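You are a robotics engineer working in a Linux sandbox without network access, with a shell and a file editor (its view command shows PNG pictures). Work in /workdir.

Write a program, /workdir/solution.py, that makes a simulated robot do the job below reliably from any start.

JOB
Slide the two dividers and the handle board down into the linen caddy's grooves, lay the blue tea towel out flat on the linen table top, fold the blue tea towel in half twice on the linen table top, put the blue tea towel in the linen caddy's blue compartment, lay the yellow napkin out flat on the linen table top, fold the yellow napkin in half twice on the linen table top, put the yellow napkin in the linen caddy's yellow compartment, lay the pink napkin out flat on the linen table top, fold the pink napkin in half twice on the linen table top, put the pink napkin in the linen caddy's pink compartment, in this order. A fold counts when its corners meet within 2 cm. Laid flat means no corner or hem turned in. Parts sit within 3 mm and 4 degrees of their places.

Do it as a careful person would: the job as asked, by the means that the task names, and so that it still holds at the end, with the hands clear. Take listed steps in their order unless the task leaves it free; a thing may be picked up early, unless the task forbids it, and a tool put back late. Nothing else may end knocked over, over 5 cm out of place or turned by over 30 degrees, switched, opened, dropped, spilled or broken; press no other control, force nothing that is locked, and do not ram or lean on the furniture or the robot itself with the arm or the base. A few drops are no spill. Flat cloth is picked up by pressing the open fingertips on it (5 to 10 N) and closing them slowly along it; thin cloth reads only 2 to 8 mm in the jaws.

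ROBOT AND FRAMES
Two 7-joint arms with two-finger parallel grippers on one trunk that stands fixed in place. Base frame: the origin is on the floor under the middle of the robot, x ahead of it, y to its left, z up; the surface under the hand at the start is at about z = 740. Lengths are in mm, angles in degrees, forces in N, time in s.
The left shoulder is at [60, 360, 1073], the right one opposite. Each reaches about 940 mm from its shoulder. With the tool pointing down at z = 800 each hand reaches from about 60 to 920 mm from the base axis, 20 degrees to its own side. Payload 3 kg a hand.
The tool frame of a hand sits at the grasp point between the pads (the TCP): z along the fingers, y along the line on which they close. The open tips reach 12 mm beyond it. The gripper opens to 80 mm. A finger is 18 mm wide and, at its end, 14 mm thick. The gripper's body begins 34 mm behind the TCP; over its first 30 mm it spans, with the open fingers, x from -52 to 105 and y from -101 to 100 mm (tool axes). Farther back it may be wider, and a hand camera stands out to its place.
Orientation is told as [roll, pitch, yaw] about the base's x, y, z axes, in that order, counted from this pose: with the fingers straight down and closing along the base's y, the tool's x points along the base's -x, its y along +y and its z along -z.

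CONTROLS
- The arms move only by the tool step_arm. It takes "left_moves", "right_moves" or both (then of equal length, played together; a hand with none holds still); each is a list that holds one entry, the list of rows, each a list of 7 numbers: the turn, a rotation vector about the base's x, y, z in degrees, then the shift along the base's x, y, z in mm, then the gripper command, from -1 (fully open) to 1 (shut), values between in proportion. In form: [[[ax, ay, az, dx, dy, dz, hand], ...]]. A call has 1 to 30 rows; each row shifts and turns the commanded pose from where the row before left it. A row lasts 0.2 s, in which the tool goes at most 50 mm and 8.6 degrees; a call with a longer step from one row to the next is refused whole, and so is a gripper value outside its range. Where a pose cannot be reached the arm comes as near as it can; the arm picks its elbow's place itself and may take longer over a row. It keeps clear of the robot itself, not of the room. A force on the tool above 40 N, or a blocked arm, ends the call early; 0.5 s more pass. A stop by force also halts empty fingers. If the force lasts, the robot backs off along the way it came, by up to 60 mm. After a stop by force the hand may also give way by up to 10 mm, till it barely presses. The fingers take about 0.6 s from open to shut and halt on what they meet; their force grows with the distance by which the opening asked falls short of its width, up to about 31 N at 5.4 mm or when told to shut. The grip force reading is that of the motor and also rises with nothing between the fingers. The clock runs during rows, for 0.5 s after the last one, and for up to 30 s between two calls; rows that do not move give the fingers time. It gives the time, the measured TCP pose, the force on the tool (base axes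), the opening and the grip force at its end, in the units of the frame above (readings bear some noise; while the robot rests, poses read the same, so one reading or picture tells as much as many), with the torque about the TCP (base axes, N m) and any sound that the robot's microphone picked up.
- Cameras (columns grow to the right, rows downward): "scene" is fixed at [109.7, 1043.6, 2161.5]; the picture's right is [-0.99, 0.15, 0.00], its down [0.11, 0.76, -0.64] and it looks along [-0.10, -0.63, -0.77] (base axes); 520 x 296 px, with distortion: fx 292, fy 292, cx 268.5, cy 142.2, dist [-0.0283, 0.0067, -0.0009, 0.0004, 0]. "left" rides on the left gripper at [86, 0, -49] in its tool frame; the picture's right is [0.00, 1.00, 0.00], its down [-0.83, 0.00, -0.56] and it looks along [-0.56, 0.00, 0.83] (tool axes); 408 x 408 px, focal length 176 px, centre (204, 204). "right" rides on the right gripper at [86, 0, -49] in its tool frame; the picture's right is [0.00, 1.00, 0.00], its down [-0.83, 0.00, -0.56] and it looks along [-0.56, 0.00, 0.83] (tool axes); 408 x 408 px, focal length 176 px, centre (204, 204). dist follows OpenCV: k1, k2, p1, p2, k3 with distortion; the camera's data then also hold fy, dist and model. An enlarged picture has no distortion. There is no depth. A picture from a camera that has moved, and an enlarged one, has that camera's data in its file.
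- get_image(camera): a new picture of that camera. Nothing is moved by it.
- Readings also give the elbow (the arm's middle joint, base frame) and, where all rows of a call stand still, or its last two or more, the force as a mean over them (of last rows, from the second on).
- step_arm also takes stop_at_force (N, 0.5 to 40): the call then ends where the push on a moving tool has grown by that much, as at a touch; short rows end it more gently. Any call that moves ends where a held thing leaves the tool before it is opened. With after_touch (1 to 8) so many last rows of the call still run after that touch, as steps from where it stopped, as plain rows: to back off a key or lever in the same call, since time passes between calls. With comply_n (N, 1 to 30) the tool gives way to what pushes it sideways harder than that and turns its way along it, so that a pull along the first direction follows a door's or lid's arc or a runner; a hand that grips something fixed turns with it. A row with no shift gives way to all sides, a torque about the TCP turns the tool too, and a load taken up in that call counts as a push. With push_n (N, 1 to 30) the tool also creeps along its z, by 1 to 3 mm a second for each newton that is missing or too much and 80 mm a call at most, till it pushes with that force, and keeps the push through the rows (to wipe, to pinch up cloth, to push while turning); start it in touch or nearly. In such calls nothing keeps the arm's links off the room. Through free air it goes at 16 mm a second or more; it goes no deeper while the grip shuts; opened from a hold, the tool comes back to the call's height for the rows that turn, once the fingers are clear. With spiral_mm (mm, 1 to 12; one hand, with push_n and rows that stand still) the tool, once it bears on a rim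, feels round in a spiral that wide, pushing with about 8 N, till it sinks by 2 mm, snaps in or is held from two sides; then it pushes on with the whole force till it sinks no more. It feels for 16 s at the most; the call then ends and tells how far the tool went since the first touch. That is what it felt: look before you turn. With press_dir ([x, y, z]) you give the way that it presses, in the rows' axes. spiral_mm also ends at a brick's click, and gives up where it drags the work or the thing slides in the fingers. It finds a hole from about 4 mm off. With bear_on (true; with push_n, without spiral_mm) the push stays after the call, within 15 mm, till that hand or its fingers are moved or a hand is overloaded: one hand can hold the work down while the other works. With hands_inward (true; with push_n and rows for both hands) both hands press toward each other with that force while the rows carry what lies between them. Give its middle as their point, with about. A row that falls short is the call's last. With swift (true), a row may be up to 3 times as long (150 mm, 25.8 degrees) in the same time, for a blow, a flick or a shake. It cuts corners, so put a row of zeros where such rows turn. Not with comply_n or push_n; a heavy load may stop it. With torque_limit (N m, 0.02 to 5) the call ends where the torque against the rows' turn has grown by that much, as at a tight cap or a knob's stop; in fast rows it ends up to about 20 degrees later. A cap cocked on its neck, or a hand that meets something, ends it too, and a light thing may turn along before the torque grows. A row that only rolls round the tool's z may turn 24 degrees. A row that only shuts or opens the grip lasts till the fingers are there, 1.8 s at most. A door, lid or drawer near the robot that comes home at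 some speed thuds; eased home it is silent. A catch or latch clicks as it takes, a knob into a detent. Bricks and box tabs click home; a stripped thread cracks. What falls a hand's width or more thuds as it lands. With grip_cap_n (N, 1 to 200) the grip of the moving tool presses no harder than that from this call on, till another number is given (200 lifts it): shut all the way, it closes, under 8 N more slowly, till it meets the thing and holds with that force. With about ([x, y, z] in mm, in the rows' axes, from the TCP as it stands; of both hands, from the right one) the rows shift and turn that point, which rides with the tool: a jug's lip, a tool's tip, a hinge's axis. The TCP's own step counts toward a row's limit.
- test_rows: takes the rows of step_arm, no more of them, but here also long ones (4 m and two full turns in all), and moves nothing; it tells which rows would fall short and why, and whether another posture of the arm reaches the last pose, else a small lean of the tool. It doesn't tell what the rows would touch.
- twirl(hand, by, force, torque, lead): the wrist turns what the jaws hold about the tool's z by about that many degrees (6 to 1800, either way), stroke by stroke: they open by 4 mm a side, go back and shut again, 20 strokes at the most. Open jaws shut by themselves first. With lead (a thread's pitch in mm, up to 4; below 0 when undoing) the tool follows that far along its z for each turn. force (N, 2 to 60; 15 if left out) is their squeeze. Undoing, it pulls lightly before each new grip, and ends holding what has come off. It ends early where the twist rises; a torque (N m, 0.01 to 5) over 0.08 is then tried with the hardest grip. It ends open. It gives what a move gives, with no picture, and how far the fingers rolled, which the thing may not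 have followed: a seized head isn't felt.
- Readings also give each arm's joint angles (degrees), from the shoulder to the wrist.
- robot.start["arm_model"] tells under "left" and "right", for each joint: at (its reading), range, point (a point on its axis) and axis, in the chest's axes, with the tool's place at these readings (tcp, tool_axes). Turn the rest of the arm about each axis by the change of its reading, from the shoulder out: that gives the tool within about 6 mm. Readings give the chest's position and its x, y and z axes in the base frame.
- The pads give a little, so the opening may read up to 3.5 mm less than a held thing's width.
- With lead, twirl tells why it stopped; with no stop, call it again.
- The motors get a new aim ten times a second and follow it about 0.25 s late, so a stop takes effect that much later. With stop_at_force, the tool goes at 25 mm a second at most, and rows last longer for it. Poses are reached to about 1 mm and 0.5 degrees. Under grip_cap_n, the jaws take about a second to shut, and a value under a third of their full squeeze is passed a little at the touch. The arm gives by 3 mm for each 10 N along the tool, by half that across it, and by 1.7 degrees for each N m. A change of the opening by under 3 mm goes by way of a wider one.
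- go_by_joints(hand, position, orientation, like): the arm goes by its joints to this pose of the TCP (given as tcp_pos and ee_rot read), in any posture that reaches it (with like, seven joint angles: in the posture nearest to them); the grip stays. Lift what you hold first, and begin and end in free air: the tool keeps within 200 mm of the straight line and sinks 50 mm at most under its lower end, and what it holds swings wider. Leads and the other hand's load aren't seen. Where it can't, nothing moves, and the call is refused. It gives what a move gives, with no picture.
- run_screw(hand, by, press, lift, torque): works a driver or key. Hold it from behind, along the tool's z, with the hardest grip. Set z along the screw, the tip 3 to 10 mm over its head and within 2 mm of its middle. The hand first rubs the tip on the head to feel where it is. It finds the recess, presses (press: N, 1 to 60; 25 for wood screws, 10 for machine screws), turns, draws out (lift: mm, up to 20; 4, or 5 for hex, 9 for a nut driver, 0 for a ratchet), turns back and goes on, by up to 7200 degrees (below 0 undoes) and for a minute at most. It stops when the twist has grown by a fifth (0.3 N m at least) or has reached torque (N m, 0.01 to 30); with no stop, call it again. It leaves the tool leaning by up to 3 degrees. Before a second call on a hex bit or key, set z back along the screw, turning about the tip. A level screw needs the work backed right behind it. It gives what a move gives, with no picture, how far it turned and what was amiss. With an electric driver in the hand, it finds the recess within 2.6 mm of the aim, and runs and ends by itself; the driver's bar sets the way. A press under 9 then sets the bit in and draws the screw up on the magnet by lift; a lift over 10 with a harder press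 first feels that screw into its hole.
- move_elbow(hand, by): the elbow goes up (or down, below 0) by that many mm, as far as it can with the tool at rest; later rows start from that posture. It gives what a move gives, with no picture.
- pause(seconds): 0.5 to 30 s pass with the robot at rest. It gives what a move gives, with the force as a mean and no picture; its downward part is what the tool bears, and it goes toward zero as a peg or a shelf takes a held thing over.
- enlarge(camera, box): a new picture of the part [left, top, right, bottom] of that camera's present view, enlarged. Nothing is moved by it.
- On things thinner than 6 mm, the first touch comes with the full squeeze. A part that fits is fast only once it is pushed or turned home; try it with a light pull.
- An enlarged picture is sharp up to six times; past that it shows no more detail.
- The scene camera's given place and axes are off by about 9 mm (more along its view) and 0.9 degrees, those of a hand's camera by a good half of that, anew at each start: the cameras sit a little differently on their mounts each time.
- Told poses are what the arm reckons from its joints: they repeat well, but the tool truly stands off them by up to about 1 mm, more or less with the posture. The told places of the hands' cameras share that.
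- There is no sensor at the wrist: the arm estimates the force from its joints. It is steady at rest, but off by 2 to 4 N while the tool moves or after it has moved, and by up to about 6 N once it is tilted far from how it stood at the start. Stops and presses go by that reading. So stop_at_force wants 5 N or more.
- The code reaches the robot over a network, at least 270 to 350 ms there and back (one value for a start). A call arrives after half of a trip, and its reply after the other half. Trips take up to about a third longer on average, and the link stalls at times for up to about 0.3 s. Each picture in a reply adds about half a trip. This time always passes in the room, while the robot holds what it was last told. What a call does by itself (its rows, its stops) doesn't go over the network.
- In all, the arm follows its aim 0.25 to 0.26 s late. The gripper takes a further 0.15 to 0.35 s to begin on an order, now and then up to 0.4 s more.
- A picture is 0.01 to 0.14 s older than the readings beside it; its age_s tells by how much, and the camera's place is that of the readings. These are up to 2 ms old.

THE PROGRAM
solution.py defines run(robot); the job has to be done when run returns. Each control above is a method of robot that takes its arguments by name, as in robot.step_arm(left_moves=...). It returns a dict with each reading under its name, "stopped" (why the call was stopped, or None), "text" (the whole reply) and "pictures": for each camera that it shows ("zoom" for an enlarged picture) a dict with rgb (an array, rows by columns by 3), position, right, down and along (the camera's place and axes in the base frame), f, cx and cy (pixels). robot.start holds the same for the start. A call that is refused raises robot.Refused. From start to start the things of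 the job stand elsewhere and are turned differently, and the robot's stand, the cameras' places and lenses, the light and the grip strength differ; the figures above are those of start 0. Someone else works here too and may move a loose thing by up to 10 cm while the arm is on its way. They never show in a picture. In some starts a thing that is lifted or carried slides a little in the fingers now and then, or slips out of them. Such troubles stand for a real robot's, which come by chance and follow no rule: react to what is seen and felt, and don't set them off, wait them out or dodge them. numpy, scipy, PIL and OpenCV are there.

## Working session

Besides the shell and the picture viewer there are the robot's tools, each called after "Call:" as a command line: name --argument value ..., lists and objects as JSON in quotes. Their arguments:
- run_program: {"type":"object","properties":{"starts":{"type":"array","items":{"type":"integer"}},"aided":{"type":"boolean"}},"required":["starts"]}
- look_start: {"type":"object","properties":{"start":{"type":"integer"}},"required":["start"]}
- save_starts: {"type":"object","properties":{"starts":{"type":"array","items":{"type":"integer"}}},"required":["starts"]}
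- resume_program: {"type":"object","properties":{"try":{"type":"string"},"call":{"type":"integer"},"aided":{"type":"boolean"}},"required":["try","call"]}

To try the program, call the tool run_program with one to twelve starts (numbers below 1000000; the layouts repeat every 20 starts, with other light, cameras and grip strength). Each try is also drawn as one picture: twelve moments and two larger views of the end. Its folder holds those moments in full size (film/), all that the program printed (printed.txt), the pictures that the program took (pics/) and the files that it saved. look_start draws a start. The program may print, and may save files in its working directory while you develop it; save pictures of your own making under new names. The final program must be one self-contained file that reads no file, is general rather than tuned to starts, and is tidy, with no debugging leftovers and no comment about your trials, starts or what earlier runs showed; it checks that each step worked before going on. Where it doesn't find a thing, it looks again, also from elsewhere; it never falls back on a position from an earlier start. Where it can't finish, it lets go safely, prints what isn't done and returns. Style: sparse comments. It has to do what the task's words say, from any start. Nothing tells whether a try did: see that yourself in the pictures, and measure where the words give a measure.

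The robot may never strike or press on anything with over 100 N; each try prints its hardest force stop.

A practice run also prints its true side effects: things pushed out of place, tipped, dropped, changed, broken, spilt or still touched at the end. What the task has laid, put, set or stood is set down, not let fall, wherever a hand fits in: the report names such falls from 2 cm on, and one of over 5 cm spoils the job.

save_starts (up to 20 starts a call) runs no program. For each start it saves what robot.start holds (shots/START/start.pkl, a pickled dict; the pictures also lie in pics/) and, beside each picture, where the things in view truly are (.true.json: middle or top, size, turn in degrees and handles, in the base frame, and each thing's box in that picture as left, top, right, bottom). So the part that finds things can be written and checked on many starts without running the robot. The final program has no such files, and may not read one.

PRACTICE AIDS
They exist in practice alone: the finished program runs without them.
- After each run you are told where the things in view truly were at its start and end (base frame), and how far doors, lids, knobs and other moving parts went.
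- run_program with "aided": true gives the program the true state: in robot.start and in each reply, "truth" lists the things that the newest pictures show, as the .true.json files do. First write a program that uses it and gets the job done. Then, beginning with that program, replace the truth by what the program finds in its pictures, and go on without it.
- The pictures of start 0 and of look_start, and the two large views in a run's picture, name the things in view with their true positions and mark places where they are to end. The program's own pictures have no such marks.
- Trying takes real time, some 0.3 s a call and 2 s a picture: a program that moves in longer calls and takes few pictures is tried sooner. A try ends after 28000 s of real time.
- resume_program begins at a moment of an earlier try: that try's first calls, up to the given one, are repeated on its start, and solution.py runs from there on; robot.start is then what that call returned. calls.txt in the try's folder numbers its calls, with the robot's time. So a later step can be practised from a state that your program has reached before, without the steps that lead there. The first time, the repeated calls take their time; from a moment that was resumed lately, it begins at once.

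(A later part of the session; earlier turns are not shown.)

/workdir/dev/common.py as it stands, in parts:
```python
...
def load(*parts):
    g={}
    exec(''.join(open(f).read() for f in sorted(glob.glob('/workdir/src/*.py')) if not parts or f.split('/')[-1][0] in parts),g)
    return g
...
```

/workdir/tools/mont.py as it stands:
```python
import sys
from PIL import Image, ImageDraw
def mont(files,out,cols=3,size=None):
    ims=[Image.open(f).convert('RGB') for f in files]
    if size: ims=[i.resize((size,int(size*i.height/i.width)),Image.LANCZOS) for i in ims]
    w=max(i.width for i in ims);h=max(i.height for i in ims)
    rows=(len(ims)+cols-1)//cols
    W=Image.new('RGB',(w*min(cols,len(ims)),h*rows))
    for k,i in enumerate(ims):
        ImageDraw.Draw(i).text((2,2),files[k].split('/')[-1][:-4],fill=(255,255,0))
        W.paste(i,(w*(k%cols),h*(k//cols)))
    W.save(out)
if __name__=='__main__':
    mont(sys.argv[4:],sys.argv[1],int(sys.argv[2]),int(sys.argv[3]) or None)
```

```bash
cd /workdir; cat src/c2_boards.py
```

```text
Board = namedtuple('Board', 'name groove height')
BOARDS = (Board('near divider', -83.0, 40.0), Board('far divider', 83.0, 40.0), Board('handle board', -249.0, 70.0))
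HALF_BOARD = 119.5
WAIST = 20.0
IN_HOLDER = TABLE + 5
SLOT = 38.0
OFF_CENTRE = 45.0
CARRY = TABLE + 75

# A board's pose is its middle, WAIST above its foot, then its heading, pitch and roll.


def board_axes(poses):
    """The directions along a board, through it and up it."""
    return np.moveaxis(Rotation.from_euler('ZYX', np.asarray(poses)[..., 3:], degrees=True).as_matrix(), -1, 0)


def board_top(board, run):
    return np.interp(np.abs(run), (55, HALF_BOARD), (board.height, 40)) - WAIST


def board_corners(board, pose):
    runs = (-HALF_BOARD, HALF_BOARD, -55, 55)[:2 if board.height == 40 else 4]
    face = [(run, -WAIST) for run in runs[:2]] + [(run, board_top(board, run)) for run in runs]
    return pose[:3] + np.array([(run, side, up) for run, up in face for side in (-3, 3)]) @ board_axes(pose)


def board_edges(board, pose):
    run = np.linspace(-HALF_BOARD, HALF_BOARD, 60)
    edges = [np.c_[run, 0 * run, up] for up in (board_top(board, run), 0 * run, 0 * run - WAIST)]
    return pose[:3] + np.concatenate(edges) @ board_axes(pose)


def upright(place, foot):
    return vec(place[0], place[1], foot + WAIST, place[2], 0, 0)


def board_level(view, wood):
    """1 where the picture is white or pale green, 0 on the wood."""
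    u, v = np.moveaxis(chroma(view.rgb, 1.0) - wood, -1, 0)
    return np.clip((v - u) / 0.28, -0.2, 1.2)


def board_evidence(board, view, wood):
    """Where the picture has this board's colour."""
    u, v = np.moveaxis(chroma(view.rgb, 0.7) - wood, -1, 0)
    light = cv2.GaussianBlur(view.rgb[..., 1].astype(np.float32), (0, 0), 0.7)
    light /= np.median(light[np.hypot(u, v) <= np.percentile(np.hypot(u, v), 20)])
    towel = cv2.morphologyEx((v - u > 0.75).astype(np.uint8), cv2.MORPH_CLOSE, np.ones((9, 9)))
    pale = ramp(v - u, 0.08, 0.18) * ramp(v - u, 0.8, 0.65) * (1 - towel) * ramp(u + v, 0.25, 0.18)
    if board.height > 40:
        own = pale * ramp(u + v, 0.06, -0.06) * ramp(light, 2.0, 1.6)
    else:
        own = pale * (1 - ramp(u + v, -0.04, -0.1) * ramp(light, 2.0, 1.6)) * ramp(light, 0.6, 0.9)
    return np.where(view.past_fingers(), own, np.nan)


def changes(view, before):
    """Where a picture differs from an earlier one taken from the same place."""
    rows, columns = np.indices(view.rgb.shape[:2]) + 0.5
    earlier = sample(before.rgb, before.pixel(view.ground(np.dstack([columns, rows]), FLOOR + 15)))
    now, then = (np.log(cv2.GaussianBlur(rgb.astype(np.float32), (0, 0), 0.9) + 8) for rgb in (view.rgb, earlier))
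    step = np.nan_to_num(now - then)
    return ramp(np.abs(step - np.median(step, (0, 1))).max(-1), 0.04, 0.14)


def board_scores(board, poses, evidence):
    """How well boards in these poses fill the evidence of each view, with none just outside their outlines."""
    along_it, through, up = (axis[:, None] for axis in board_axes(poses))
    run = np.linspace(-112, 112, 12)[:, None]
    middle = poses[:, None, :3]
    foot, top = (middle + along_it * run + up * height for height in (-WAIST, board_top(board, run)))
    ends = np.concatenate([middle + along_it * end + up * height for end in (-126, 126) for height in (-14, 0, 14)], 1)
    scores = []
    for view, image in evidence:
        def seen(*points, unknown):
            return np.nan_to_num(sample(image, view.pixel(np.concatenate(points, 1))), nan=unknown).mean(1)

        side = np.cross(along_it, view.position - middle)
        side /= np.linalg.norm(side, axis=-1, keepdims=True) * np.sign((side * up).sum(-1, keepdims=True) + 1e-9)
        thick = 3 * np.abs((side * through).sum(-1, keepdims=True))
        inside = seen(foot + side * (1.5 - thick), (2 * foot + top) / 3, top + side * (thick - 1.5), unknown=0.3)
        outside = seen(foot - side * (thick + 4), top + side * (thick + 4), unknown=0.2)
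        scores.append(inside - 0.8 * outside - 0.2 * seen(ends, unknown=0.2))
    return np.mean(scores, 0)


def search_boards(board, evidence, low, high, standing):
    """Likely poses of such boards within the box, best first, each with its score."""
    random = np.random.default_rng(0)
    heights = [IN_HOLDER + 36] if standing else np.arange(TABLE + 4, RIM + 45, 6)
    cells = np.stack(np.meshgrid(np.arange(low[0], high[0], 3), np.arange(low[1], high[1], 3), heights), -1)
    cells = cells.reshape(len(cells), -1, 3)
    support = np.mean([np.nan_to_num(sample(image, view.pixel(cells)), nan=0.3) for view, image in evidence], 0)
    cells = cells[support > min(0.7, 0.75 * support.max())]
    if len(cells) < 10:
        return []
    first, second = cells[random.integers(len(cells), size=(2, 200000))]
    span = np.linalg.norm(second - first, axis=1)
    first, second, span = (a[(span > 60) & (span < 235)][:6000] for a in (first, second, span))
    if not len(span):
        return []
    way = (second - first) / span[:, None]
    poses = np.c_[(first + second) / 2 + way * ((HALF_BOARD - span / 2) * random.uniform(-1, 1, len(span)))[:, None],
                  np.degrees(np.arctan2(way[:, 1], way[:, 0])), -np.degrees(np.arcsin(way[:, 2])),
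                  random.choice((-90, -45, 0, 0, 45, 90), len(span))]
    spread = vec(1, 1, 1, 0.6, 0.6, 3)
    if standing:
        poses[:, [2, 4, 5]] = IN_HOLDER + WAIST, 0, 0
        spread *= (1, 1, 0, 1, 0, 0)

    def rated(poses):
        along_it, _, up = board_axes(poses)
        lowest = poses[:, 2] - HALF_BOARD * np.abs(along_it[:, 2]) - WAIST * np.abs(up[:, 2])
        outside = (poses[:, :2] < low) | (poses[:, :2] > high)
        return board_scores(board, poses, evidence) - 0.02 * np.maximum(TABLE - lowest, 0) - outside.any(1)

    poses = poses[np.argsort(-rated(poses))[:120]]
    for turn, size in enumerate(np.geomspace(6, 0.5, 36)):
        steps = random.normal(size=(len(poses), 24, 6)) * spread * size * (random.random((len(poses), 24, 6)) < 0.5)
        steps[..., :3] += board_axes(poses)[0][:, None] * random.normal(size=(len(poses), 24, 1)) * 2 * size
        steps[:, 0] = 0
        tries = poses[:, None] + steps
        scores = rated(tries.reshape(-1, 6)).reshape(len(poses), -1)
        order = np.argsort(-scores.max(1))[:max(24, 120 - 12 * turn)]
        poses, scores = tries[order, scores.argmax(1)[order]], scores.max(1)[order]
    return list(zip(scores, poses))


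def stands(pose):
    along_it, through, _ = board_axes(pose)
    return abs(along_it[2]) < 0.07 and abs(through[2]) < 0.25 and pose[2] < IN_HOLDER + WAIST + 7


class Fitter:
    """Takes the boards from wherever they are and slides them into their grooves."""

    def __init__(self, arms, eyes, table):
        self.arms, self.eyes, self.table = arms, eyes, table
        self.seated, self.waiting, self.before = [], [], None
        self.low = vec(table.front - 10, table.right - 290)
        self.high = vec(table.front + 500, table.right + 400)

    def survey(self, aside):
        """Three views of the caddy and the table beside it."""
        x, y = (self.low + self.high) / 2
        corners = raised(self.low + (self.high - self.low) * (SQUARE + 1) / 2, FLOOR)
        stations = [((x - 170, y - 20, 1200), 0), ((min(x + 110, 640), min(y + 60, -100), 1170), 0), ((x - 20, y - 200, 1200), 30)]
        return [self.eyes.aim('right', vec(*camera) + aside, corners, yaw) for camera, yaw in stations]

    def evidence(self, board, views):
        return [(view, board_evidence(board, view, self.eyes.wood['right'])) for view in views]

    def beside_caddy(self, board, views, standing=True):
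        """The poses of the boards of this kind that are not yet in the caddy, nearest first."""
        evidence, found = self.evidence(board, views), []
        for _ in range(2 if board is BOARDS[0] else 1):
            best = search_boards(board, evidence, (self.low[0], self.table.right + 60), self.high, standing)[:1]
            if best and best[0][0] > (0.4 if standing else 0.6):
                found.append(best[0][1])
                for view, image in evidence:
                    outline = cv2.convexHull(view.pixel(board_corners(board, found[-1])).astype(np.int32))
                    cv2.fillConvexPoly(image, outline, 0)
                    cv2.polylines(image, [outline], True, 0, 3)
        return sorted(found, key=lambda pose: pose[0])

    def find(self, board):
        """The board's pose: where the scene has changed since its first sight, or else beside the caddy."""
        views, first_sight = self.survey((0, 0, 0)), self.before is None
        found = self.beside_caddy(board, views)
        if not first_sight:
            evidence = [(view, image * changes(view, before))
                        for (view, image), before in zip(self.evidence(board, views), self.before)]
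            best = search_boards(board, evidence, self.low, self.high, False)[:1]
            if best and best[0][0] > (0.7 if len(found) > (board is BOARDS[0]) else 0.37):
                return best[0][1]
        if found and first_sight:
            self.before, self.waiting = views, [board_edges(board, pose) for pose in found[1:]]
            if board is not BOARDS[-1]:
                self.waiting += [board_edges(BOARDS[-1], pose) for pose in self.beside_caddy(BOARDS[-1], views)]
        for aside in ((-40, 130, -30), (-90, -70, -60)):
            if not found:
                views = self.survey(aside)
                found = self.beside_caddy(board, views) or self.beside_caddy(board, views, False)
        if not found:
            raise Failed(f'the {board.name} is not to be seen')
        if first_sight:
            self.note_holder(board, found[0])
        return found[0]

    def note_holder(self, board, pose):
        """The holder lies under a board that has not been touched yet."""
        facing = wrap(pose[3] + 90, 0, 180)
        self.table.holder = vec(*(pose[:2] + along(facing) * SLOT * (1 - BOARDS.index(board))), facing)

    def obstacles(self):
        seated = [board_edges(board, upright(self.groove(board), FLOOR)) for board in self.seated]
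        return np.concatenate([self.table.fixtures(), *seated, *self.waiting])

    def groove(self, board):
        return vec(*placed(self.table.caddy, (board.groove, 0)), self.table.caddy[2] + 90)

    def bench(self):
        return vec(self.table.front + 175, self.table.right + 120, 0)

    def holds(self, hand, least=2, most=12):
        return least < self.arms.width(hand) < most

    def reaches(self, hand, stops):
        """Clears the other hand away if this one can go through these way points."""
        other = OTHER[hand]
        aside = self.arms.make_room(other, SIDE[other] * max(SIDE[other] * stop.at[1] for stop in stops))
        if not self.arms.can({hand: stops, other: [aside] * len(stops)}):
            return False
        self.arms.move({other: aside})
        return True

    def hold_at(self, hand, place, foot, height, lean=0.0, offset=OFF_CENTRE):
        """The way point at which this hand holds an upright board at this height over its foot."""
        turn = closing_along(hand, place[2] + 90)
        outboard = tool_axes(turn)[:, 0]
        turn = leaning(turn, along(wrap(place[2] + 90, 0, 180)), lean)
        return Way(vec(*place[:2], foot) + outboard * offset - tool_axes(turn)[:, 2] * height, turn)

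    def choose_hold(self, board, place):
        """A hand that reaches both the board and its groove, how high it grips and how far it leans."""
        for lean in (0, 4, 8, 12):
            for hand in ('right', 'left'):
                height = next((h for h in board.height - vec(10, 7, 4) if not touches(
                    self.obstacles(), self.hold_at(hand, place, IN_HOLDER, h, lean), 0, 3)), board.height - 1)
                stops = [self.hold_at(hand, place + (8, 0, 0), foot, height, lean) for foot in (CARRY, IN_HOLDER, CARRY)]
                stops += [self.hold_at(hand, self.groove(board) - (8, 0, 0), foot, height) for foot in (CARRY, FLOOR)]
                if self.reaches(hand, stops):
                    return hand, height, lean
        return None

    def measure(self, board, hand, corners_for, start, doubt):
        """Fits the board's outline in a close-up of its outboard half; None if it is not there."""
        axes, at = tool_axes(self.arms.turn(hand)), self.arms.at(hand)
        view = self.eyes.close_up(hand, [at + axes @ p for p in ((112, 0, 45), (5, 0, 20))])
        level = board_level(view, self.eyes.wood[hand])
        found, agreeing = fit_outlines(start, doubt, lambda values: [(view, corners_for(values), level)], (14, 6, 2))
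        return found if agreeing > 14 else None

    def pick(self, board, pose, hand, height, lean):
        """Grips a standing board and lifts it; gives the grip's height over its foot, or None."""
        arms, place = self.arms, pose[[0, 1, 3]]
        foot = TABLE if norm(place[:2] - self.bench()[:2]) < 60 else IN_HOLDER
        opening = 28 if board.height == 40 else 52
        over = self.hold_at(hand, place, foot + 48, board.height - 1, lean)
        arms.follow({hand: [Way(over.at + (0, 0, 60), over.turn, opening), over]})

        def leaning_pose(p):
            pose = upright(p, foot) + (0, 0, 0, 0, 0, p[3])
            return pose + np.r_[(board_axes(pose)[2] - (0, 0, 1)) * WAIST, 0, 0, 0]

        found = self.measure(board, hand, lambda p: board_corners(board, leaning_pose(p)), np.r_[place, 0], (10, 10, 4, 3))
        if found is None:
            return None
        place, hold = found[:3], self.hold_at(hand, found[:3], foot, height, lean)
        slant = raised(board_axes(leaning_pose(found))[2] + tool_axes(hold.turn)[:, 2], 0) * height * (0.8 if opening < 30 else 0.3)
        arms.move({hand: Way(hold.at + slant - tool_axes(hold.turn)[:, 2] * 30, hold.turn)})
        if not arms.move({hand: Way(hold.at + slant)}, step=8, stop_at_force=12):
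            arms.follow({hand: [hold, Way(opening=SHUT)]})
        height = arms.at(hand)[2] - foot
        if not self.holds(hand):
            arms.grip([hand], opening)
            return None
        arms.follow({hand: [Way(arms.at(hand) - tool_axes(hold.turn)[:, 2] * 25),
                            self.hold_at(hand, place, CARRY, height, lean)]}, step=12)
        return height

    def in_hand(self, board, hand, height):
        """The board's pose in the tool's frame, taken with y and z reversed."""
        axes, at = tool_axes(self.arms.turn(hand)) * (1, -1, -1), self.arms.at(hand)
        return self.measure(board, hand, lambda p: at + board_corners(board, p) @ axes.T,
                            vec(-OFF_CENTRE, 0, WAIST - height, 0, 0, 0), (10, 0.7, 0.15, 0.4, 0.6, 0.3))

    def above_groove(self, board, hand, grip, foot):
        place = self.groove(board)
        turn = closing_along(hand, place[2] + 90) - (0, 0, grip[3])
        return Way(vec(*place[:2], foot + WAIST) - tool_axes(turn) @ (grip[:3] * (1, -1, -1)), turn)

    def threading(self, board, entry):
        """Way points that feed the far end of the board into its groove, and then the end under the camera."""
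        outboard, sideways, _ = tool_axes(entry.turn).T
        middle = raised(self.groove(board), RIM)

        def way(out, near, far):
            (near_aside, near_up), (far_aside, far_up) = near, far
            tilt, swing = np.degrees(vec(near_up - far_up, near_aside - far_aside) / (2 * HALF_BOARD))
            turn = leaning(entry.turn, outboard, tilt) - (0, 0, swing)
            shift = outboard * out + sideways * (near_aside + far_aside) / 2 + (0, 0, (near_up + far_up) / 2)
            return Way(middle + shift + tool_axes(turn) @ tool_axes(entry.turn).T @ (entry.at - middle), turn)

        parts = np.linspace(0, 1, 45)
        sweep = 3 * np.sin(6 * np.pi * parts) * np.minimum(1, 4 - 4 * parts)
        return ([way(1, (aside, 12 - 7 * part), (aside, 3 - 10 * part)) for part, aside in zip(parts, sweep)]
                + [way(max(-3.5, 1 - 30 * part), (aside, 5 - 16 * part), (0, -7 - 3 * part)) for part, aside in zip(parts, sweep)])

    def slide_in(self, board, hand, height):
        """Lines the held board up with its grooves and lowers it; true if it went all the way down."""
        arms, grip = self.arms, self.in_hand(board, hand, height)
        if grip is None or abs(grip[4]) > 4:
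            return False
        high, low = (self.above_groove(board, hand, grip, foot) for foot in (CARRY, RIM + 10))
        inland = vec(max(0, self.table.front + 140 - high.at[0]), 0, 0)
        arms.follow({hand: [Way(high.at + inland, high.turn), Way(low.at + inland * 0.6 + (0, 0, 4)), low]}, step=25)
        if not self.holds(hand) or not self.table.measure_caddy(hand):
            return False
        entry = self.above_groove(board, hand, grip, RIM)
        ways = self.threading(board, entry)
        arms.settle(hand, ways[0], 1.0)
        aim = entry.at - 1.5 * tool_axes(entry.turn)[:, 0]
        if not arms.follow({hand: ways + [Way(aim - (0, 0, 14), entry.turn)]}, stop_at_force=18):
            arms.move({hand: Way(aim - (0, 0, 50), entry.turn)}, step=5, stop_at_force=8)
        return self.holds(hand) and arms.at(hand)[2] - entry.at[2] < FLOOR - RIM + 7

    def press_home(self, board, hand):
        """Lets go and presses on the board's top; true if that is where it belongs at both ends."""
        arms, top = self.arms, FLOOR + board.height + TIP
        arms.follow({hand: [Way(opening=26), Way((*arms.at(hand)[:2], top + 20))]}, step=15)
        heights = []
        for run in (45, -45):
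            spot = placed(self.groove(board), (run, 0))
            arms.move({hand: Way((*spot, top + 15), None, SHUT)}, step=25, rest=2)
            arms.move({hand: Way((*spot, top - 8))}, step=4, stop_at_force=7)
            heights.append(arms.at(hand)[2] - top)
            arms.shift([hand], (0, 0, 15))
        arms.rise(TABLE + 150)
        return np.abs(heights).max() < 3.5

    def stand_on_bench(self, hand, height, offset=OFF_CENTRE):
        """Presses the held board's foot on the free table, so that it sits level; gives the grip's height."""
        arms = self.arms
        arms.move({hand: Way((*arms.at(hand)[:2], max(arms.at(hand)[2], CARRY + 20 + height)))}, step=12)
        stops = [self.hold_at(hand, self.bench(), foot, height, 0, offset) for foot in (CARRY + 20, TABLE + 45, TABLE - 20)]
        arms.follow({hand: stops[:2]}, step=25)
        if self.holds(hand):
            arms.move({hand: stops[2]}, step=5, stop_at_force=8)
        return arms.at(hand)[2] - TABLE

    def let_go(self, hand, opening=30):
        self.arms.grip([hand], opening, rest=1)
        self.arms.shift([hand], -50 * tool_axes(self.arms.turn(hand))[:, 2], step=15)

    def rescue_grips(self, board, pose):
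        """Grips on a fallen board, best first: hand, way point, opening, offset along the board and its up direction."""
        along_it, through, up = board_axes(pose)
        if board.height == 40 and up[2] < 0:
            up = -up
        grips = []
        for run in (55, -55, 75, -75, 35, -35, 95, -95, 0):
            top = board_top(board, run)
            flat = through * np.sign(through[2])
            for point, outward, opening in ((up * (top - 8), up, 34.0),
                                            (up * (top - WAIST) / 2 + flat * 8, flat, min(80, top + WAIST + 22))):
                for hand in HANDS if outward[2] > 0.55 else ():
                    for sense in (1, -1):
                        axes = np.array([sense * along_it, np.cross(-outward, sense * along_it), -outward]).T
                        turn = Rotation.from_matrix(axes * (-1, 1, -1)).as_euler('xyz', degrees=True)
                        turn[2] = wrap(turn[2], -80 * SIDE[hand])
                        way = Way(pose[:3] + along_it * run + point, turn, opening)
                        cost = (2 * (1 - outward[2]) + abs(abs(run) - 55) / 100 + 0.5 * (run * sense < 30)
                                + abs(turn[2] + 80 * SIDE[hand]) / 400 - SIDE[hand] * way.at[1] / 3000)
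                        if abs(turn[2] + 80 * SIDE[hand]) < 115:
                            grips.append((cost, hand, way, outward is up, run * sense, up))
        return [grip[1:] for grip in sorted(grips, key=lambda grip: grip[0])]

    def rescue(self, board, pose, skip):
        """Brings a board that lies, leans or stands out of reach to the free table, upright if it can."""
        arms, obstacles = self.arms, self.obstacles()
        for hand, way, edgewise, offset, up in self.rescue_grips(board, pose):
            back = Way(way.at - tool_axes(way.turn)[:, 2] * 45, way.turn, way.opening)
            high = Way((*back.at[:2], max(CLEAR + 30, back.at[2] + 20)), way.turn, way.opening)
            bench = self.hold_at(hand, self.bench(), CARRY, 30, 0, offset)
            if not touches(obstacles, way, way.opening, 3) and self.reaches(hand, [high, back, way, high, bench]):
                skip -= 1
                if skip < 0:
                    break
        else:
            return
        arms.follow({hand: [high, back]})
        arms.move({hand: Way(way.at + tool_axes(way.turn)[:, 2] * 2)}, step=6, stop_at_force=7)
        arms.shift([hand], (0, 0, 1))
        arms.grip([hand], SHUT)
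        if not (self.holds(hand) if edgewise else self.holds(hand, 30, 76)):
            return self.let_go(hand, way.opening)
        arms.shift([hand], (0, 0, 90), step=12)
        if not edgewise and offset >= 30:
            handed = self.hand_over(board, hand, offset, np.sign(tool_axes(way.turn)[:, 1] @ up))
            if handed:
                hand, offset, edgewise = OTHER[hand], handed, True
        if edgewise:
            self.stand_on_bench(hand, board_top(board, offset) + WAIST - 8, offset)
            return self.let_go(hand)
        stops = [self.hold_at(hand, self.bench(), z, TIP, 0, offset) for z in (CARRY + 30, TABLE + 30, TABLE - 5)]
        arms.follow({hand: stops[:2]}, step=25)
        arms.move({hand: stops[2]}, step=5, stop_at_force=7)
        self.let_go(hand, way.opening)

    def hand_over(self, board, giver, offset, upward):
        """Passes a board held flat to the other hand, which takes its top edge; gives that grip's offset, or None."""
        arms, taker, side = self.arms, OTHER[giver], SIDE[giver]
        taken = max(OFF_CENTRE, 110 - offset)
        up = vec(0, -side, 1) / np.sqrt(2)
        for upward in (upward, -upward)[:2 if board.height == 40 else 1]:
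            yaws = (0, 180 * side) if upward == -side else (-180 * side, 0)
            turns = [leaning(vec(0, 0, yaw), (0, toward), 45) for yaw, toward in zip(yaws, (-side, side))]
            (give_x, _, give_z), (take_x, _, take_z) = (tool_axes(turn).T for turn in turns)
            for x, y in ((150, 0), (190, 0), (150, 80), (150, -80), (110, 0), (230, 0)):
                middle = vec(self.table.front + x, max(y, self.table.right + 60), TABLE + 170)
                give = Way(middle + give_x * offset + up * (board_top(board, offset) - WAIST) / 2 - give_z * 8, turns[0])
                take = Way(middle + take_x * taken + up * (board_top(board, taken) - 8), turns[1], 40)
                ready = Way(take.at - take_z * 90, take.turn, 40)
                away = Way(give.at - give_z * 70)
                if arms.can({giver: [give, Way(), away], taker: [ready, take, Way()]}):
                    arms.rise(TABLE + 170)
                    arms.move({giver: give, taker: ready}, step=30)
                    if self.holds(giver, 30, 76) and not arms.move({taker: take}, step=8, stop_at_force=8):
                        arms.grip([taker], SHUT)
                    if not self.holds(taker):
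                        arms.follow({taker: [Way(opening=40), ready]})
                        arms.move({taker: arms.make_room(taker, self.bench()[1])})
                        return None
                    arms.follow({giver: [Way(opening=80), away]}, step=15)
                    arms.move({giver: arms.make_room(giver, self.bench()[1])})
                    return taken
        return None

    def fit(self, board):
        self.before = None
        fumbles = 0
        for _ in range(12):
            pose = self.find(board)
            choice = self.choose_hold(board, pose[[0, 1, 3]]) if stands(pose) and pose[1] > self.table.right + 60 else None
            if choice is None:
                self.rescue(board, pose, fumbles % 4)
                fumbles += 1
                continue
            hand, height, fumbles = choice[0], self.pick(board, pose, *choice), 0
            for _ in range(4):
                if height is None or not self.holds(hand):
                    break
                if self.slide_in(board, hand, height):
                    if self.press_home(board, hand):
                        self.seated.append(board)
                        self.waiting = []
                        return
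                    break
                if self.holds(hand):
                    height = self.stand_on_bench(hand, height)
                    self.arms.shift([hand], (0, 0, CARRY - TABLE), step=15)
            if height is not None and self.holds(hand):
                self.stand_on_bench(hand, height)
                self.let_go(hand)
        raise Failed(f'the {board.name} would not go into its grooves')
```

```bash
cd /workdir; cut -c1-220 runs/062_start195/log.txt | tail -24; cat exp/dbg.py; grep -h "^.\{0,8\}\(FOLD\|FLAT\|STOW\| station\)" runs/059_start*/log.txt | cut -c1-210
```

```text
[ 290  704] not flat mid [424.  54.] f -2 d 250 w 254 [255. 257. 246. 252.] [ -4.  -4.  -5. -11.] true [229, 236, 252, 252, 354, 329] [[-122, -128, 1], [-111, 100, 20], [122, 129, 1], [130, -123, 1]]
[ 290  704]  turn_out
[ 315  722] look 7 pink area 1.02 open 0.98
[ 315  722] not flat mid [405.  76.] f -2 d 252 w 254 [253. 256. 252. 252.] [ -2.  -3.  -5. -12.] true [233, 239, 253, 252, 355, 335] [[-125, -130, 1], [-117, 103, 21], [120, 127, 1], [127, -126, 1]]
[ 318  727]  grasp 2.84 256 whole edge OK
[ 349  745]  pinch True [('l', 2.2, -91, 754), ('r', 2.1, 88, 754)] [(10, 753.7), (6, 753.6)]
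[ 349  745]  smooth
[ 366  750]  taut 223 [2.2, 2.1]
[ 421  773] look 8 pink area 1.03 open 0.99
[ 421  773] FLAT mid [427.  -0.] f -1 d 257 w 253 [257. 251. 257. 254.] [-2. -3. -6. -4.] true [250, 247, 249, 253, 357, 349] [[132, -123, 7], [121, 126, 1], [-126, 124, 4], [-121, -125, 6]]
[ 430  780]  line_up [(array([524.,  96., 769.]), array([  17.,   -8., -182.])), (array([327.,  96., 769.]), array([-17.,  -8.,   2.]))]
[ 467  798]  pinch True [('l', 2.0, -180, 755), ('r', 2.0, 0, 755)] [(7, 754.5), (14, 754.4)]
[ 508  816] look 9 pink area 0.53 open 0.51
[ 508  816] FOLD True mid [430.  47.] f -1 d 258 w 129 [-3. -4. -0. -1.] true [18, 246, 6, 241, 244, 243] [[113, -57, 31], [115, -42, 22], [-129, -64, 1], [-127, -64, 7]]
[ 516  824]  station 25 [20.]
[ 540  838]  station 25 [20.]
[ 543  840]   before 3 77.8 [[217, -59, 31], [220, -43, 22], [-20, -63, -11], [-22, -63, -3]]
[ 567  852]   shut 0 4.1 [[203, -61, 30], [206, -46, 22], [-28, -47, 17], [-22, -47, 41]]
[ 567  852]  clasp True [79.8, 4.1]
[ 593  858]   over 219 3.3 [[225, -59, 8], [223, -61, 3], [188, -54, 27], [239, -48, 51]]
[ 601  860]   opened 219 26.3 [[224, -59, 7], [223, -62, 2], [190, -61, 9], [256, -52, 25]]
[ 607  863]   lifted 235 26.3 [[225, -60, 2], [223, -62, 1], [249, -64, 18], [262, -59, 1]]
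[ 611  866] look 15 pink area 0.31 open 0.3
[ 611  866] FOLD False mid [458.  18.] f -1 d 148 w 132 [-4. -8. -6. -2.] true [3, 30, 23, 37, 28, 39] [[43, -59, 2], [41, -61, 1], [66, -62, 18], [80, -57, 1]]


import time, pickle
np.set_printoptions(precision=1, suppress=True, linewidth=200)
T0 = time.time()
class D: n = 0; truth = None; t = 0; tag = 'pic'; now = {}
def log(*a):
    with open('log.txt', 'a') as f: print('[%4.0f %4.0f]' % (time.time() - T0, D.t), *a, file=f)
def things(name, truth=None): return [t for t in (truth or D.truth or []) if t['name'] == name]
def cs(name):
    t = things(name)
    if not t: return None
    C = np.array(t[0]['own_corners'])
    return f"{C.astype(int).tolist()} o={t[0]['lies_open']} top={t[0]['top_z']:.0f}".replace(', ', ',')
def sides(name):
    t = things(name)
    if not t: return None
    C = np.array(t[0]['own_corners']); return np.linalg.norm(C - np.roll(C, -1, 0), axis=1).astype(int).tolist()
class Spy:
    def __init__(s, robot):
        s.robot = robot; s.start = robot.start; s.Refused = robot.Refused; D.truth = robot.start.get('truth'); D.now = dict(robot.start)
    def __getattr__(s, name):
        def call(**k):
            r = getattr(s.robot, name)(**k)
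            if r.get('truth'): D.truth = r['truth']
            if 'time_s' in r and 'left_tcp_pos' in r: D.t = r['time_s']; D.now.update(r)
            if name != 'test_rows':
                if r.get('stopped') and 'stop_at_force' not in k: log('STOP', r['stopped'][:90], list(k), [(D.now[h + '_tcp_pos'], D.now[h + '_force']) for h in HANDS] if 'limit' in r['stopped'] else '')
                for l in r['text'].split('\n'):
                    if 'out of reach' in l: log('REACH', l[:5], l[l.find('('):][:130], D.now[l.split()[0] + '_tcp_pos'])
            for cam, p in (r.get('pictures') or {}).items():
                D.n += 1; n = 'p%03d_%s' % (D.n, D.tag)
                pickle.dump({**p, 'truth': r.get('truth'), 'hand': k.get('camera'), 'state': {a: v for a, v in D.now.items() if a not in ('pictures', 'text', 'truth', 'arm_model')}}, open(n + '.pkl', 'wb'))
            return r
        return call
def draw(plan, sh, name=None, marks=(), text=''):
    im = np.clip(plan.rgb * 1.2, 0, 255).astype(np.uint8)[..., ::-1].copy()
    P = lambda p: tuple(int(round(v)) for v in (np.array(p[:2]) - plan.low)[::-1])
    if sh is not None:
        for c in sh.corners:
            if c.quality > .15:
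                cv2.circle(im, P(c.at), 3, (0, 0, 255), -1); cv2.putText(im, '%d' % min(9, c.quality * 10), P(c.at - c.inward * 16), 0, .6, (255, 255, 255), 2)
    for t in things(name):
        for c in t['own_corners']: cv2.drawMarker(im, P(c), (255, 255, 0), cv2.MARKER_TILTED_CROSS, 12, 2)
    for m in marks: cv2.circle(im, P(m), 11, (0, 255, 0), 2)
    cv2.putText(im, text, (4, 22), 0, .7, (255, 255, 255), 2)
    cv2.imwrite('v%03d.png' % D.n, im)
LAY = [[809.0, -18.0], [721.0, -40.0], [761.0, -163.0], [770.0, -61.0], [771.0, -183.0], [824.0, -4.0], [770.0, -195.0], [811.0, -50.0], [787.0, -100.0], [671.0, 31.0], [865.0, -122.0], [824.0, -167.0], [809.0, -129.0], [785.0, 75.0], [813.0, -46.0], [720.0, -61.0], [817.0, -20.0], [832.0, -146.0], [768.0, 90.0], [771.0, -191.0]]
def layout(robot):
    c = things('caddy handle board', robot.start['truth'])[0]['centre'][:2]
    return int(np.argmin(np.linalg.norm(np.array(LAY) - c, axis=1)))
NAMES = ['blue tea towel', 'yellow napkin', 'pink napkin']
def hook(cls, name, after=None, before=None):
    f = getattr(cls, name)
    def g(self, *a, **k):
        if before: before(self, *a)
        r = f(self, *a, **k)
        if after:
            o = after(self, r, *a)
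            if o is not None: return o
        return r
    setattr(cls, name, g)
def tag(t):
    def f(*a): D.tag = t
    return f
def boards(): return [(t['centre'], t['yaw'], t['tilt']) for t in D.truth or [] if 'board' in t['name'] or 'div' in t['name']]
```

```bash
cd /workdir; ls runs/062_start195 | tr '\n' ' '; python3 tools/mont.py view/a.png 3 480 $(ls runs/062_start195/s*_*.png) $(ls runs/062_start195/v*.png | tail -1)
```

```text
cal.pkl calls.txt film film.png log.txt p001_look.pkl p002_look.pkl p003_look.pkl p004_look.pkl p005_look.pkl p006_look.pkl p007_look.pkl p008_look.pkl p009_look.pkl p010_look.pkl p011_look.pkl p012_look.pkl p013_look.pkl p014_look.pkl p015_look.pkl pics printed.txt s010_before.png s011_shut.png s012_over.png s013_opened.png s014_lifted.png solution.py v001.png v002.png v003.png v004.png v005.png v006.png v007.png v008.png v009.png v015.png 
```

View /workdir/view/a.png

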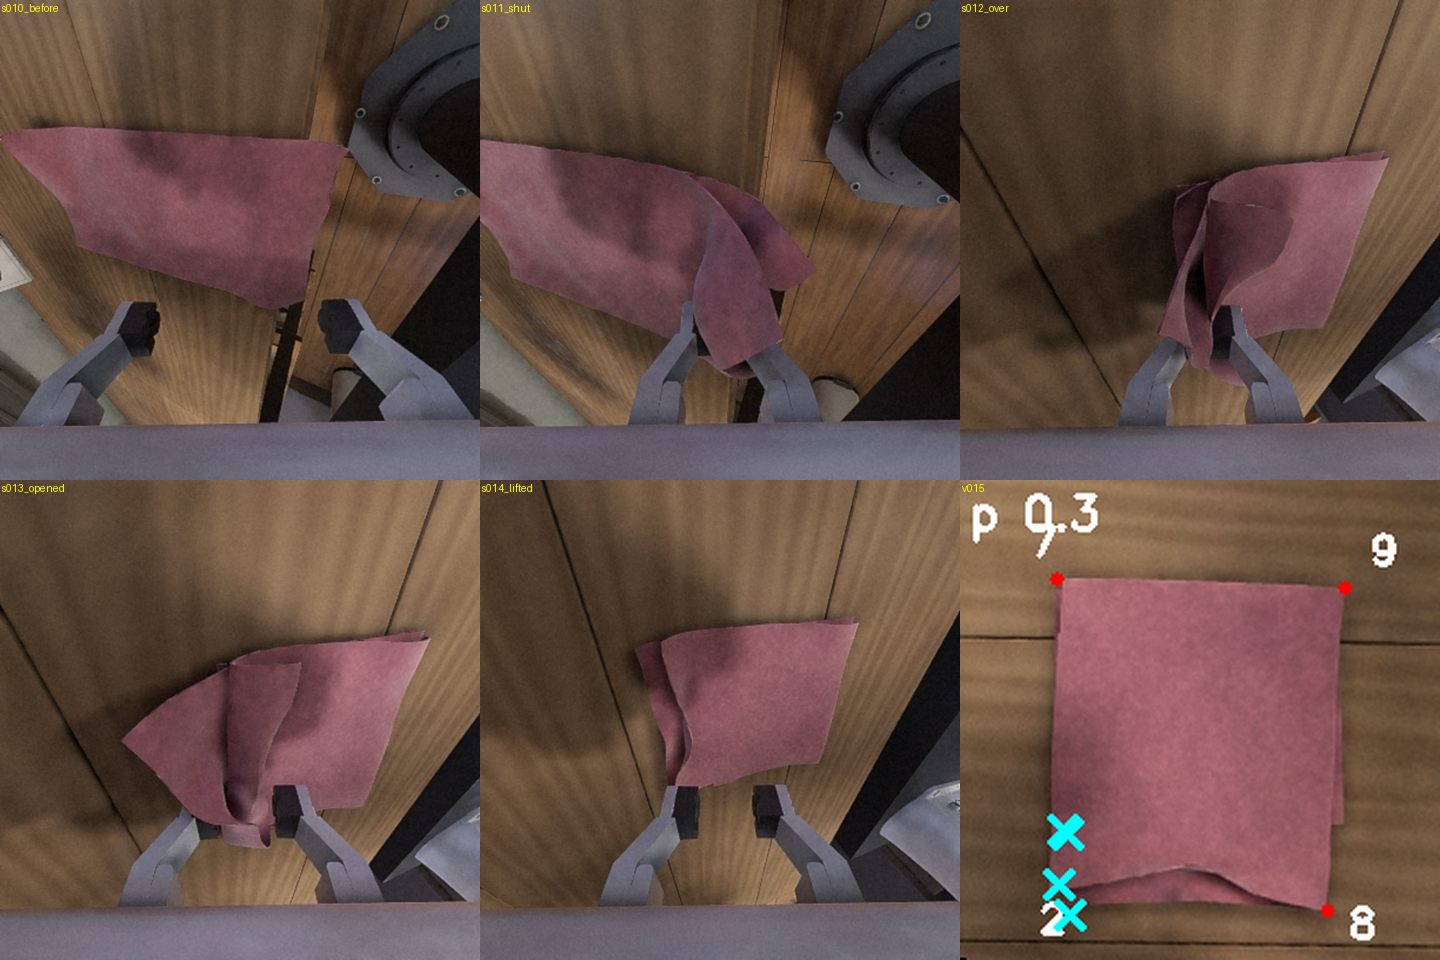

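```bash
cd /workdir; for d in runs/059_start*; do echo "$d $(head -1 $d/log.txt | cut -c12-)"; grep -h "FOLD\|STOW\| station\|\] FLAT" $d/log.txt | cut -c7-200 | sed 's/mid \[[^]]*\]//; s/, /,/g'; done
```

```text
runs/059_start180  layout 0
 225] FLAT  f -1 d 255 w 250 [256. 247. 255. 254.] [-3. -2. -0. -3.] true [256,252,252,250,356,359] [[128,126,1],[-128,128,1],[-125,-124,1],[127,-124,2]]
 264] FOLD True  f 0 d 257 w 127 [-2. -3.  1. -1.] true [257,7,251,6,253,255] [[127,-55,1],[-130,-57,2],[-126,-63,2],[125,-60,3]]
 275]  station 38 [20.]
 288]  station 38 [20.]
 318] FOLD True  f -0 d 143 w 130 [-3. -3. -3. -6.] true [25,8,31,4,31,24] [[40,-58,1],[64,-63,2],[71,-60,1],[40,-62,2]]
 326]  station 38 [20.]
 342]  station 38 [20.]
 377] STOW True [29,3,31,2,32,28] [[-36,68,9],[-65,71,10],[-68,70,9],[-37,70,10]] caddy [ 676.  -395.7    0.1]
runs/059_start181  layout 1
runs/059_start182  layout 2
 266] FLAT  f -1 d 258 w 392 [258. 393. 258. 390.] [-3. -3. -2. -1.] true [391,255,392,257,468,467] [[-130,195,2],[-123,-196,2],[132,-194,1],[127,198,3]]
 310] FOLD True  f -0 d 261 w 203 [-3. -4.  0. -1.] true [6,254,3,256,258,252] [[-130,-97,1],[-126,-100,5],[128,-97,3],[126,-96,1]]
 319]  station 38 [ 91. -51.]
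 338]  station 38 [ 91. -51.]
 364] FOLD True  f -1 d 136 w 202 [-3. -1. -2. -2.] true [6,18,3,19,17,19] [[68,-95,7],[69,-97,1],[51,-95,3],[50,-93,1]]
 373]  station 38 [20.]
 391]  station 38 [20.]
 428] STOW True [4,19,3,21,18,21] [[-68,107,13],[-69,108,9],[-50,106,11],[-48,104,9]] caddy [ 625.3 -446.6   -0.5]
runs/059_start183  layout 3
 310] FLAT  f 1 d 257 w 254 [258. 253. 256. 255.] [-4. -3. -4. -3.] true [255,253,249,255,361,354] [[129,-128,1],[125,127,1],[-128,127,3],[-126,-123,3]]
 352] FOLD True  f -0 d 258 w 129 [-5. -2. -1. -1.] true [3,254,4,252,255,251] [[127,-63,2],[126,-60,1],[-128,-61,1],[-125,-60,4]]
 359]  station 38 [20.]
 372]  station 38 [20.]
 397] FOLD True  f -1 d 132 w 131 [-3. -3. -5. -1.] true [2,19,9,17,18,18] [[49,-61,2],[48,-59,1],[65,-60,10],[66,-60,1]]
 405]  station 38 [20.]
 423]  station 38 [20.]
 456] STOW True [2,22,9,18,19,20] [[-46,70,11],[-44,70,10],[-64,68,18],[-64,68,9]] caddy [ 625.1 -396.    -0.4]
runs/059_start184  layout 4
 520] FLAT  f 1 d 254 w 253 [254. 253. 254. 253.] [-2.  1. -1. -4.] true [249,254,251,253,352,360] [[-127,125,1],[-130,-124,1],[124,-123,13],[126,128,1]]
 559] FOLD True  f 1 d 256 w 131 [-2. -4.  0. -2.] true [16,251,30,246,252,246] [[-128,-43,1],[-127,-59,2],[122,-65,18],[118,-39,2]]
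 567]  station 38 [20.]
 580]  station 38 [20.]
runs/059_start185  layout 5
 203] FLAT  f 1 d 259 w 393 [259. 392. 259. 393.] [-3. -3. -2. -4.] true [391,252,391,254,468,463] [[132,194,2],[126,-197,1],[-126,-197,5],[-122,194,1]]
 249] FOLD True  f 1 d 261 w 201 [-2. -7. -1. -2.] true [6,252,7,252,257,247] [[129,-95,1],[124,-99,2],[-128,-94,6],[-123,-93,1]]
 259]  station 38 [ 91. -51.]
 277]  station 38 [ 91. -51.]
 311] FOLD True  f 3 d 134 w 204 [-4. -2. -8. -2.] true [2,7,9,11,8,9] [[58,-91,1],[57,-93,2],[62,-97,5],[54,-99,8]]
 318]  station 38 [20.]
 335]  station 38 [20.]
 370] STOW True [2,8,5,10,9,8] [[-61,99,9],[-61,101,10],[-65,106,14],[-60,106,16]] caddy [ 677.6 -294.6    0.6]
runs/059_start187  layout 7
 535] FLAT  f 1 d 258 w 252 [258. 251. 258. 252.] [-6. -5. -5. -6.] true [248,246,253,248,354,349] [[-123,126,2],[125,122,11],[128,-124,1],[-125,-122,1]]
runs/059_start189  layout 9
 390] FLAT  f -1 d 257 w 394 [258. 395. 256. 393.] [-3. -5. -2. -1.] true [383,254,395,254,462,467] [[-130,189,18],[-126,-194,3],[128,-194,4],[123,201,1]]
 453] FOLD True  f -1 d 259 w 201 [-2. -2.  1. -1.] true [8,255,7,256,258,253] [[-131,-90,1],[-128,-96,6],[127,-97,5],[125,-92,1]]
 457]  station 20 [ 90. -50.]
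 479]  station 20 [ 90. -50.]
 518] FOLD True  f -0 d 120 w 202 [-5.  0. -1. -4.] true [49,30,6,28,29,31] [[22,-89,10],[69,-90,25],[49,-96,3],[49,-90,1]]
 525]  station 20 [20.]
 544]  station 20 [20.]
 581] STOW True [17,27,4,36,37,26] [[-80,98,26],[-74,103,11],[-47,104,10],[-48,100,9]] caddy [ 525.1 -248.2   -0.3]
runs/059_start190  layout 10
runs/059_start191  layout 11
 261] FLAT  f 1 d 258 w 393 [257. 393. 258. 392.] [-2. -3. -2. -1.] true [391,255,393,258,467,470] [[-129,197,4],[-126,-194,2],[129,-193,1],[129,200,1]]
 309] FOLD True  f -0 d 264 w 200 [ -9. -10. -15.  -2.] true [15,255,16,256,268,243] [[-136,-92,1],[-123,-100,3],[132,-88,1],[120,-99,1]]
 318]  station 38 [ 90. -50.]
 334]  station 38 [ 90. -50.]
 362] FOLD True  f -0 d 136 w 202 [-1. -3.  1. -2.] true [8,13,16,28,15,23] [[70,-91,5],[67,-97,1],[56,-90,1],[44,-100,1]]
 369]  station 38 [20.]
 387]  station 38 [20.]
 424] STOW True [8,13,17,30,16,25] [[-67,108,15],[-63,112,10],[-52,105,9],[-38,115,9]] caddy [ 675.4 -446.8   -0.1]
runs/059_start193  layout 13
runs/059_start195  layout 15
```

```bash
cd /workdir; cat > tools/fv.py <<'E'
import sys, pickle, glob, re, numpy as np, cv2
# fv.py out run:picnumber ... : raw pictures with the true corners marked
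ims = []
for a in sys.argv[2:]:
    d, n = a.split(':'); f = glob.glob(f'runs/{d}*/p{int(n):03d}_*.pkl')[0]; p = pickle.load(open(f, 'rb'))
    im = np.ascontiguousarray(p['rgb'][..., ::-1]); print(f, im.shape, round(p['f']))
    im = cv2.resize(im, (520, 520), interpolation=cv2.INTER_AREA); cv2.putText(im, a, (4, 16), 0, .5, (0, 255, 255), 1); ims.append(im)
while len(ims) % 3: ims.append(0 * ims[0])
cv2.imwrite(sys.argv[1], np.vstack([np.hstack(ims[i:i + 3]) for i in range(0, len(ims), 3)]))
E
for s in 180 182 183 184 189 191; do echo $s $(grep -B1 FOLD runs/059_start$s/log.txt | grep look | awk '{for(i=1;i<=NF;i++) if($i=="look") print $(i+1)}'); done
```

```text
180 11 12
182 13 14
183 13 14
184 20
189 18 19
191 13 14
```

```bash
cd /workdir; python3 tools/fv.py view/a.png 059_start184:20 059_start191:13 059_start182:14 059_start191:14 059_start189:19 059_start183:14
```

```text
runs/059_start184/p020_look.pkl (408, 408, 3) 317
runs/059_start191/p013_look.pkl (408, 408, 3) 303
runs/059_start182/p014_look.pkl (408, 408, 3) 355
runs/059_start191/p014_look.pkl (408, 408, 3) 356
runs/059_start189/p019_look.pkl (408, 408, 3) 343
runs/059_start183/p014_look.pkl (408, 408, 3) 433
```

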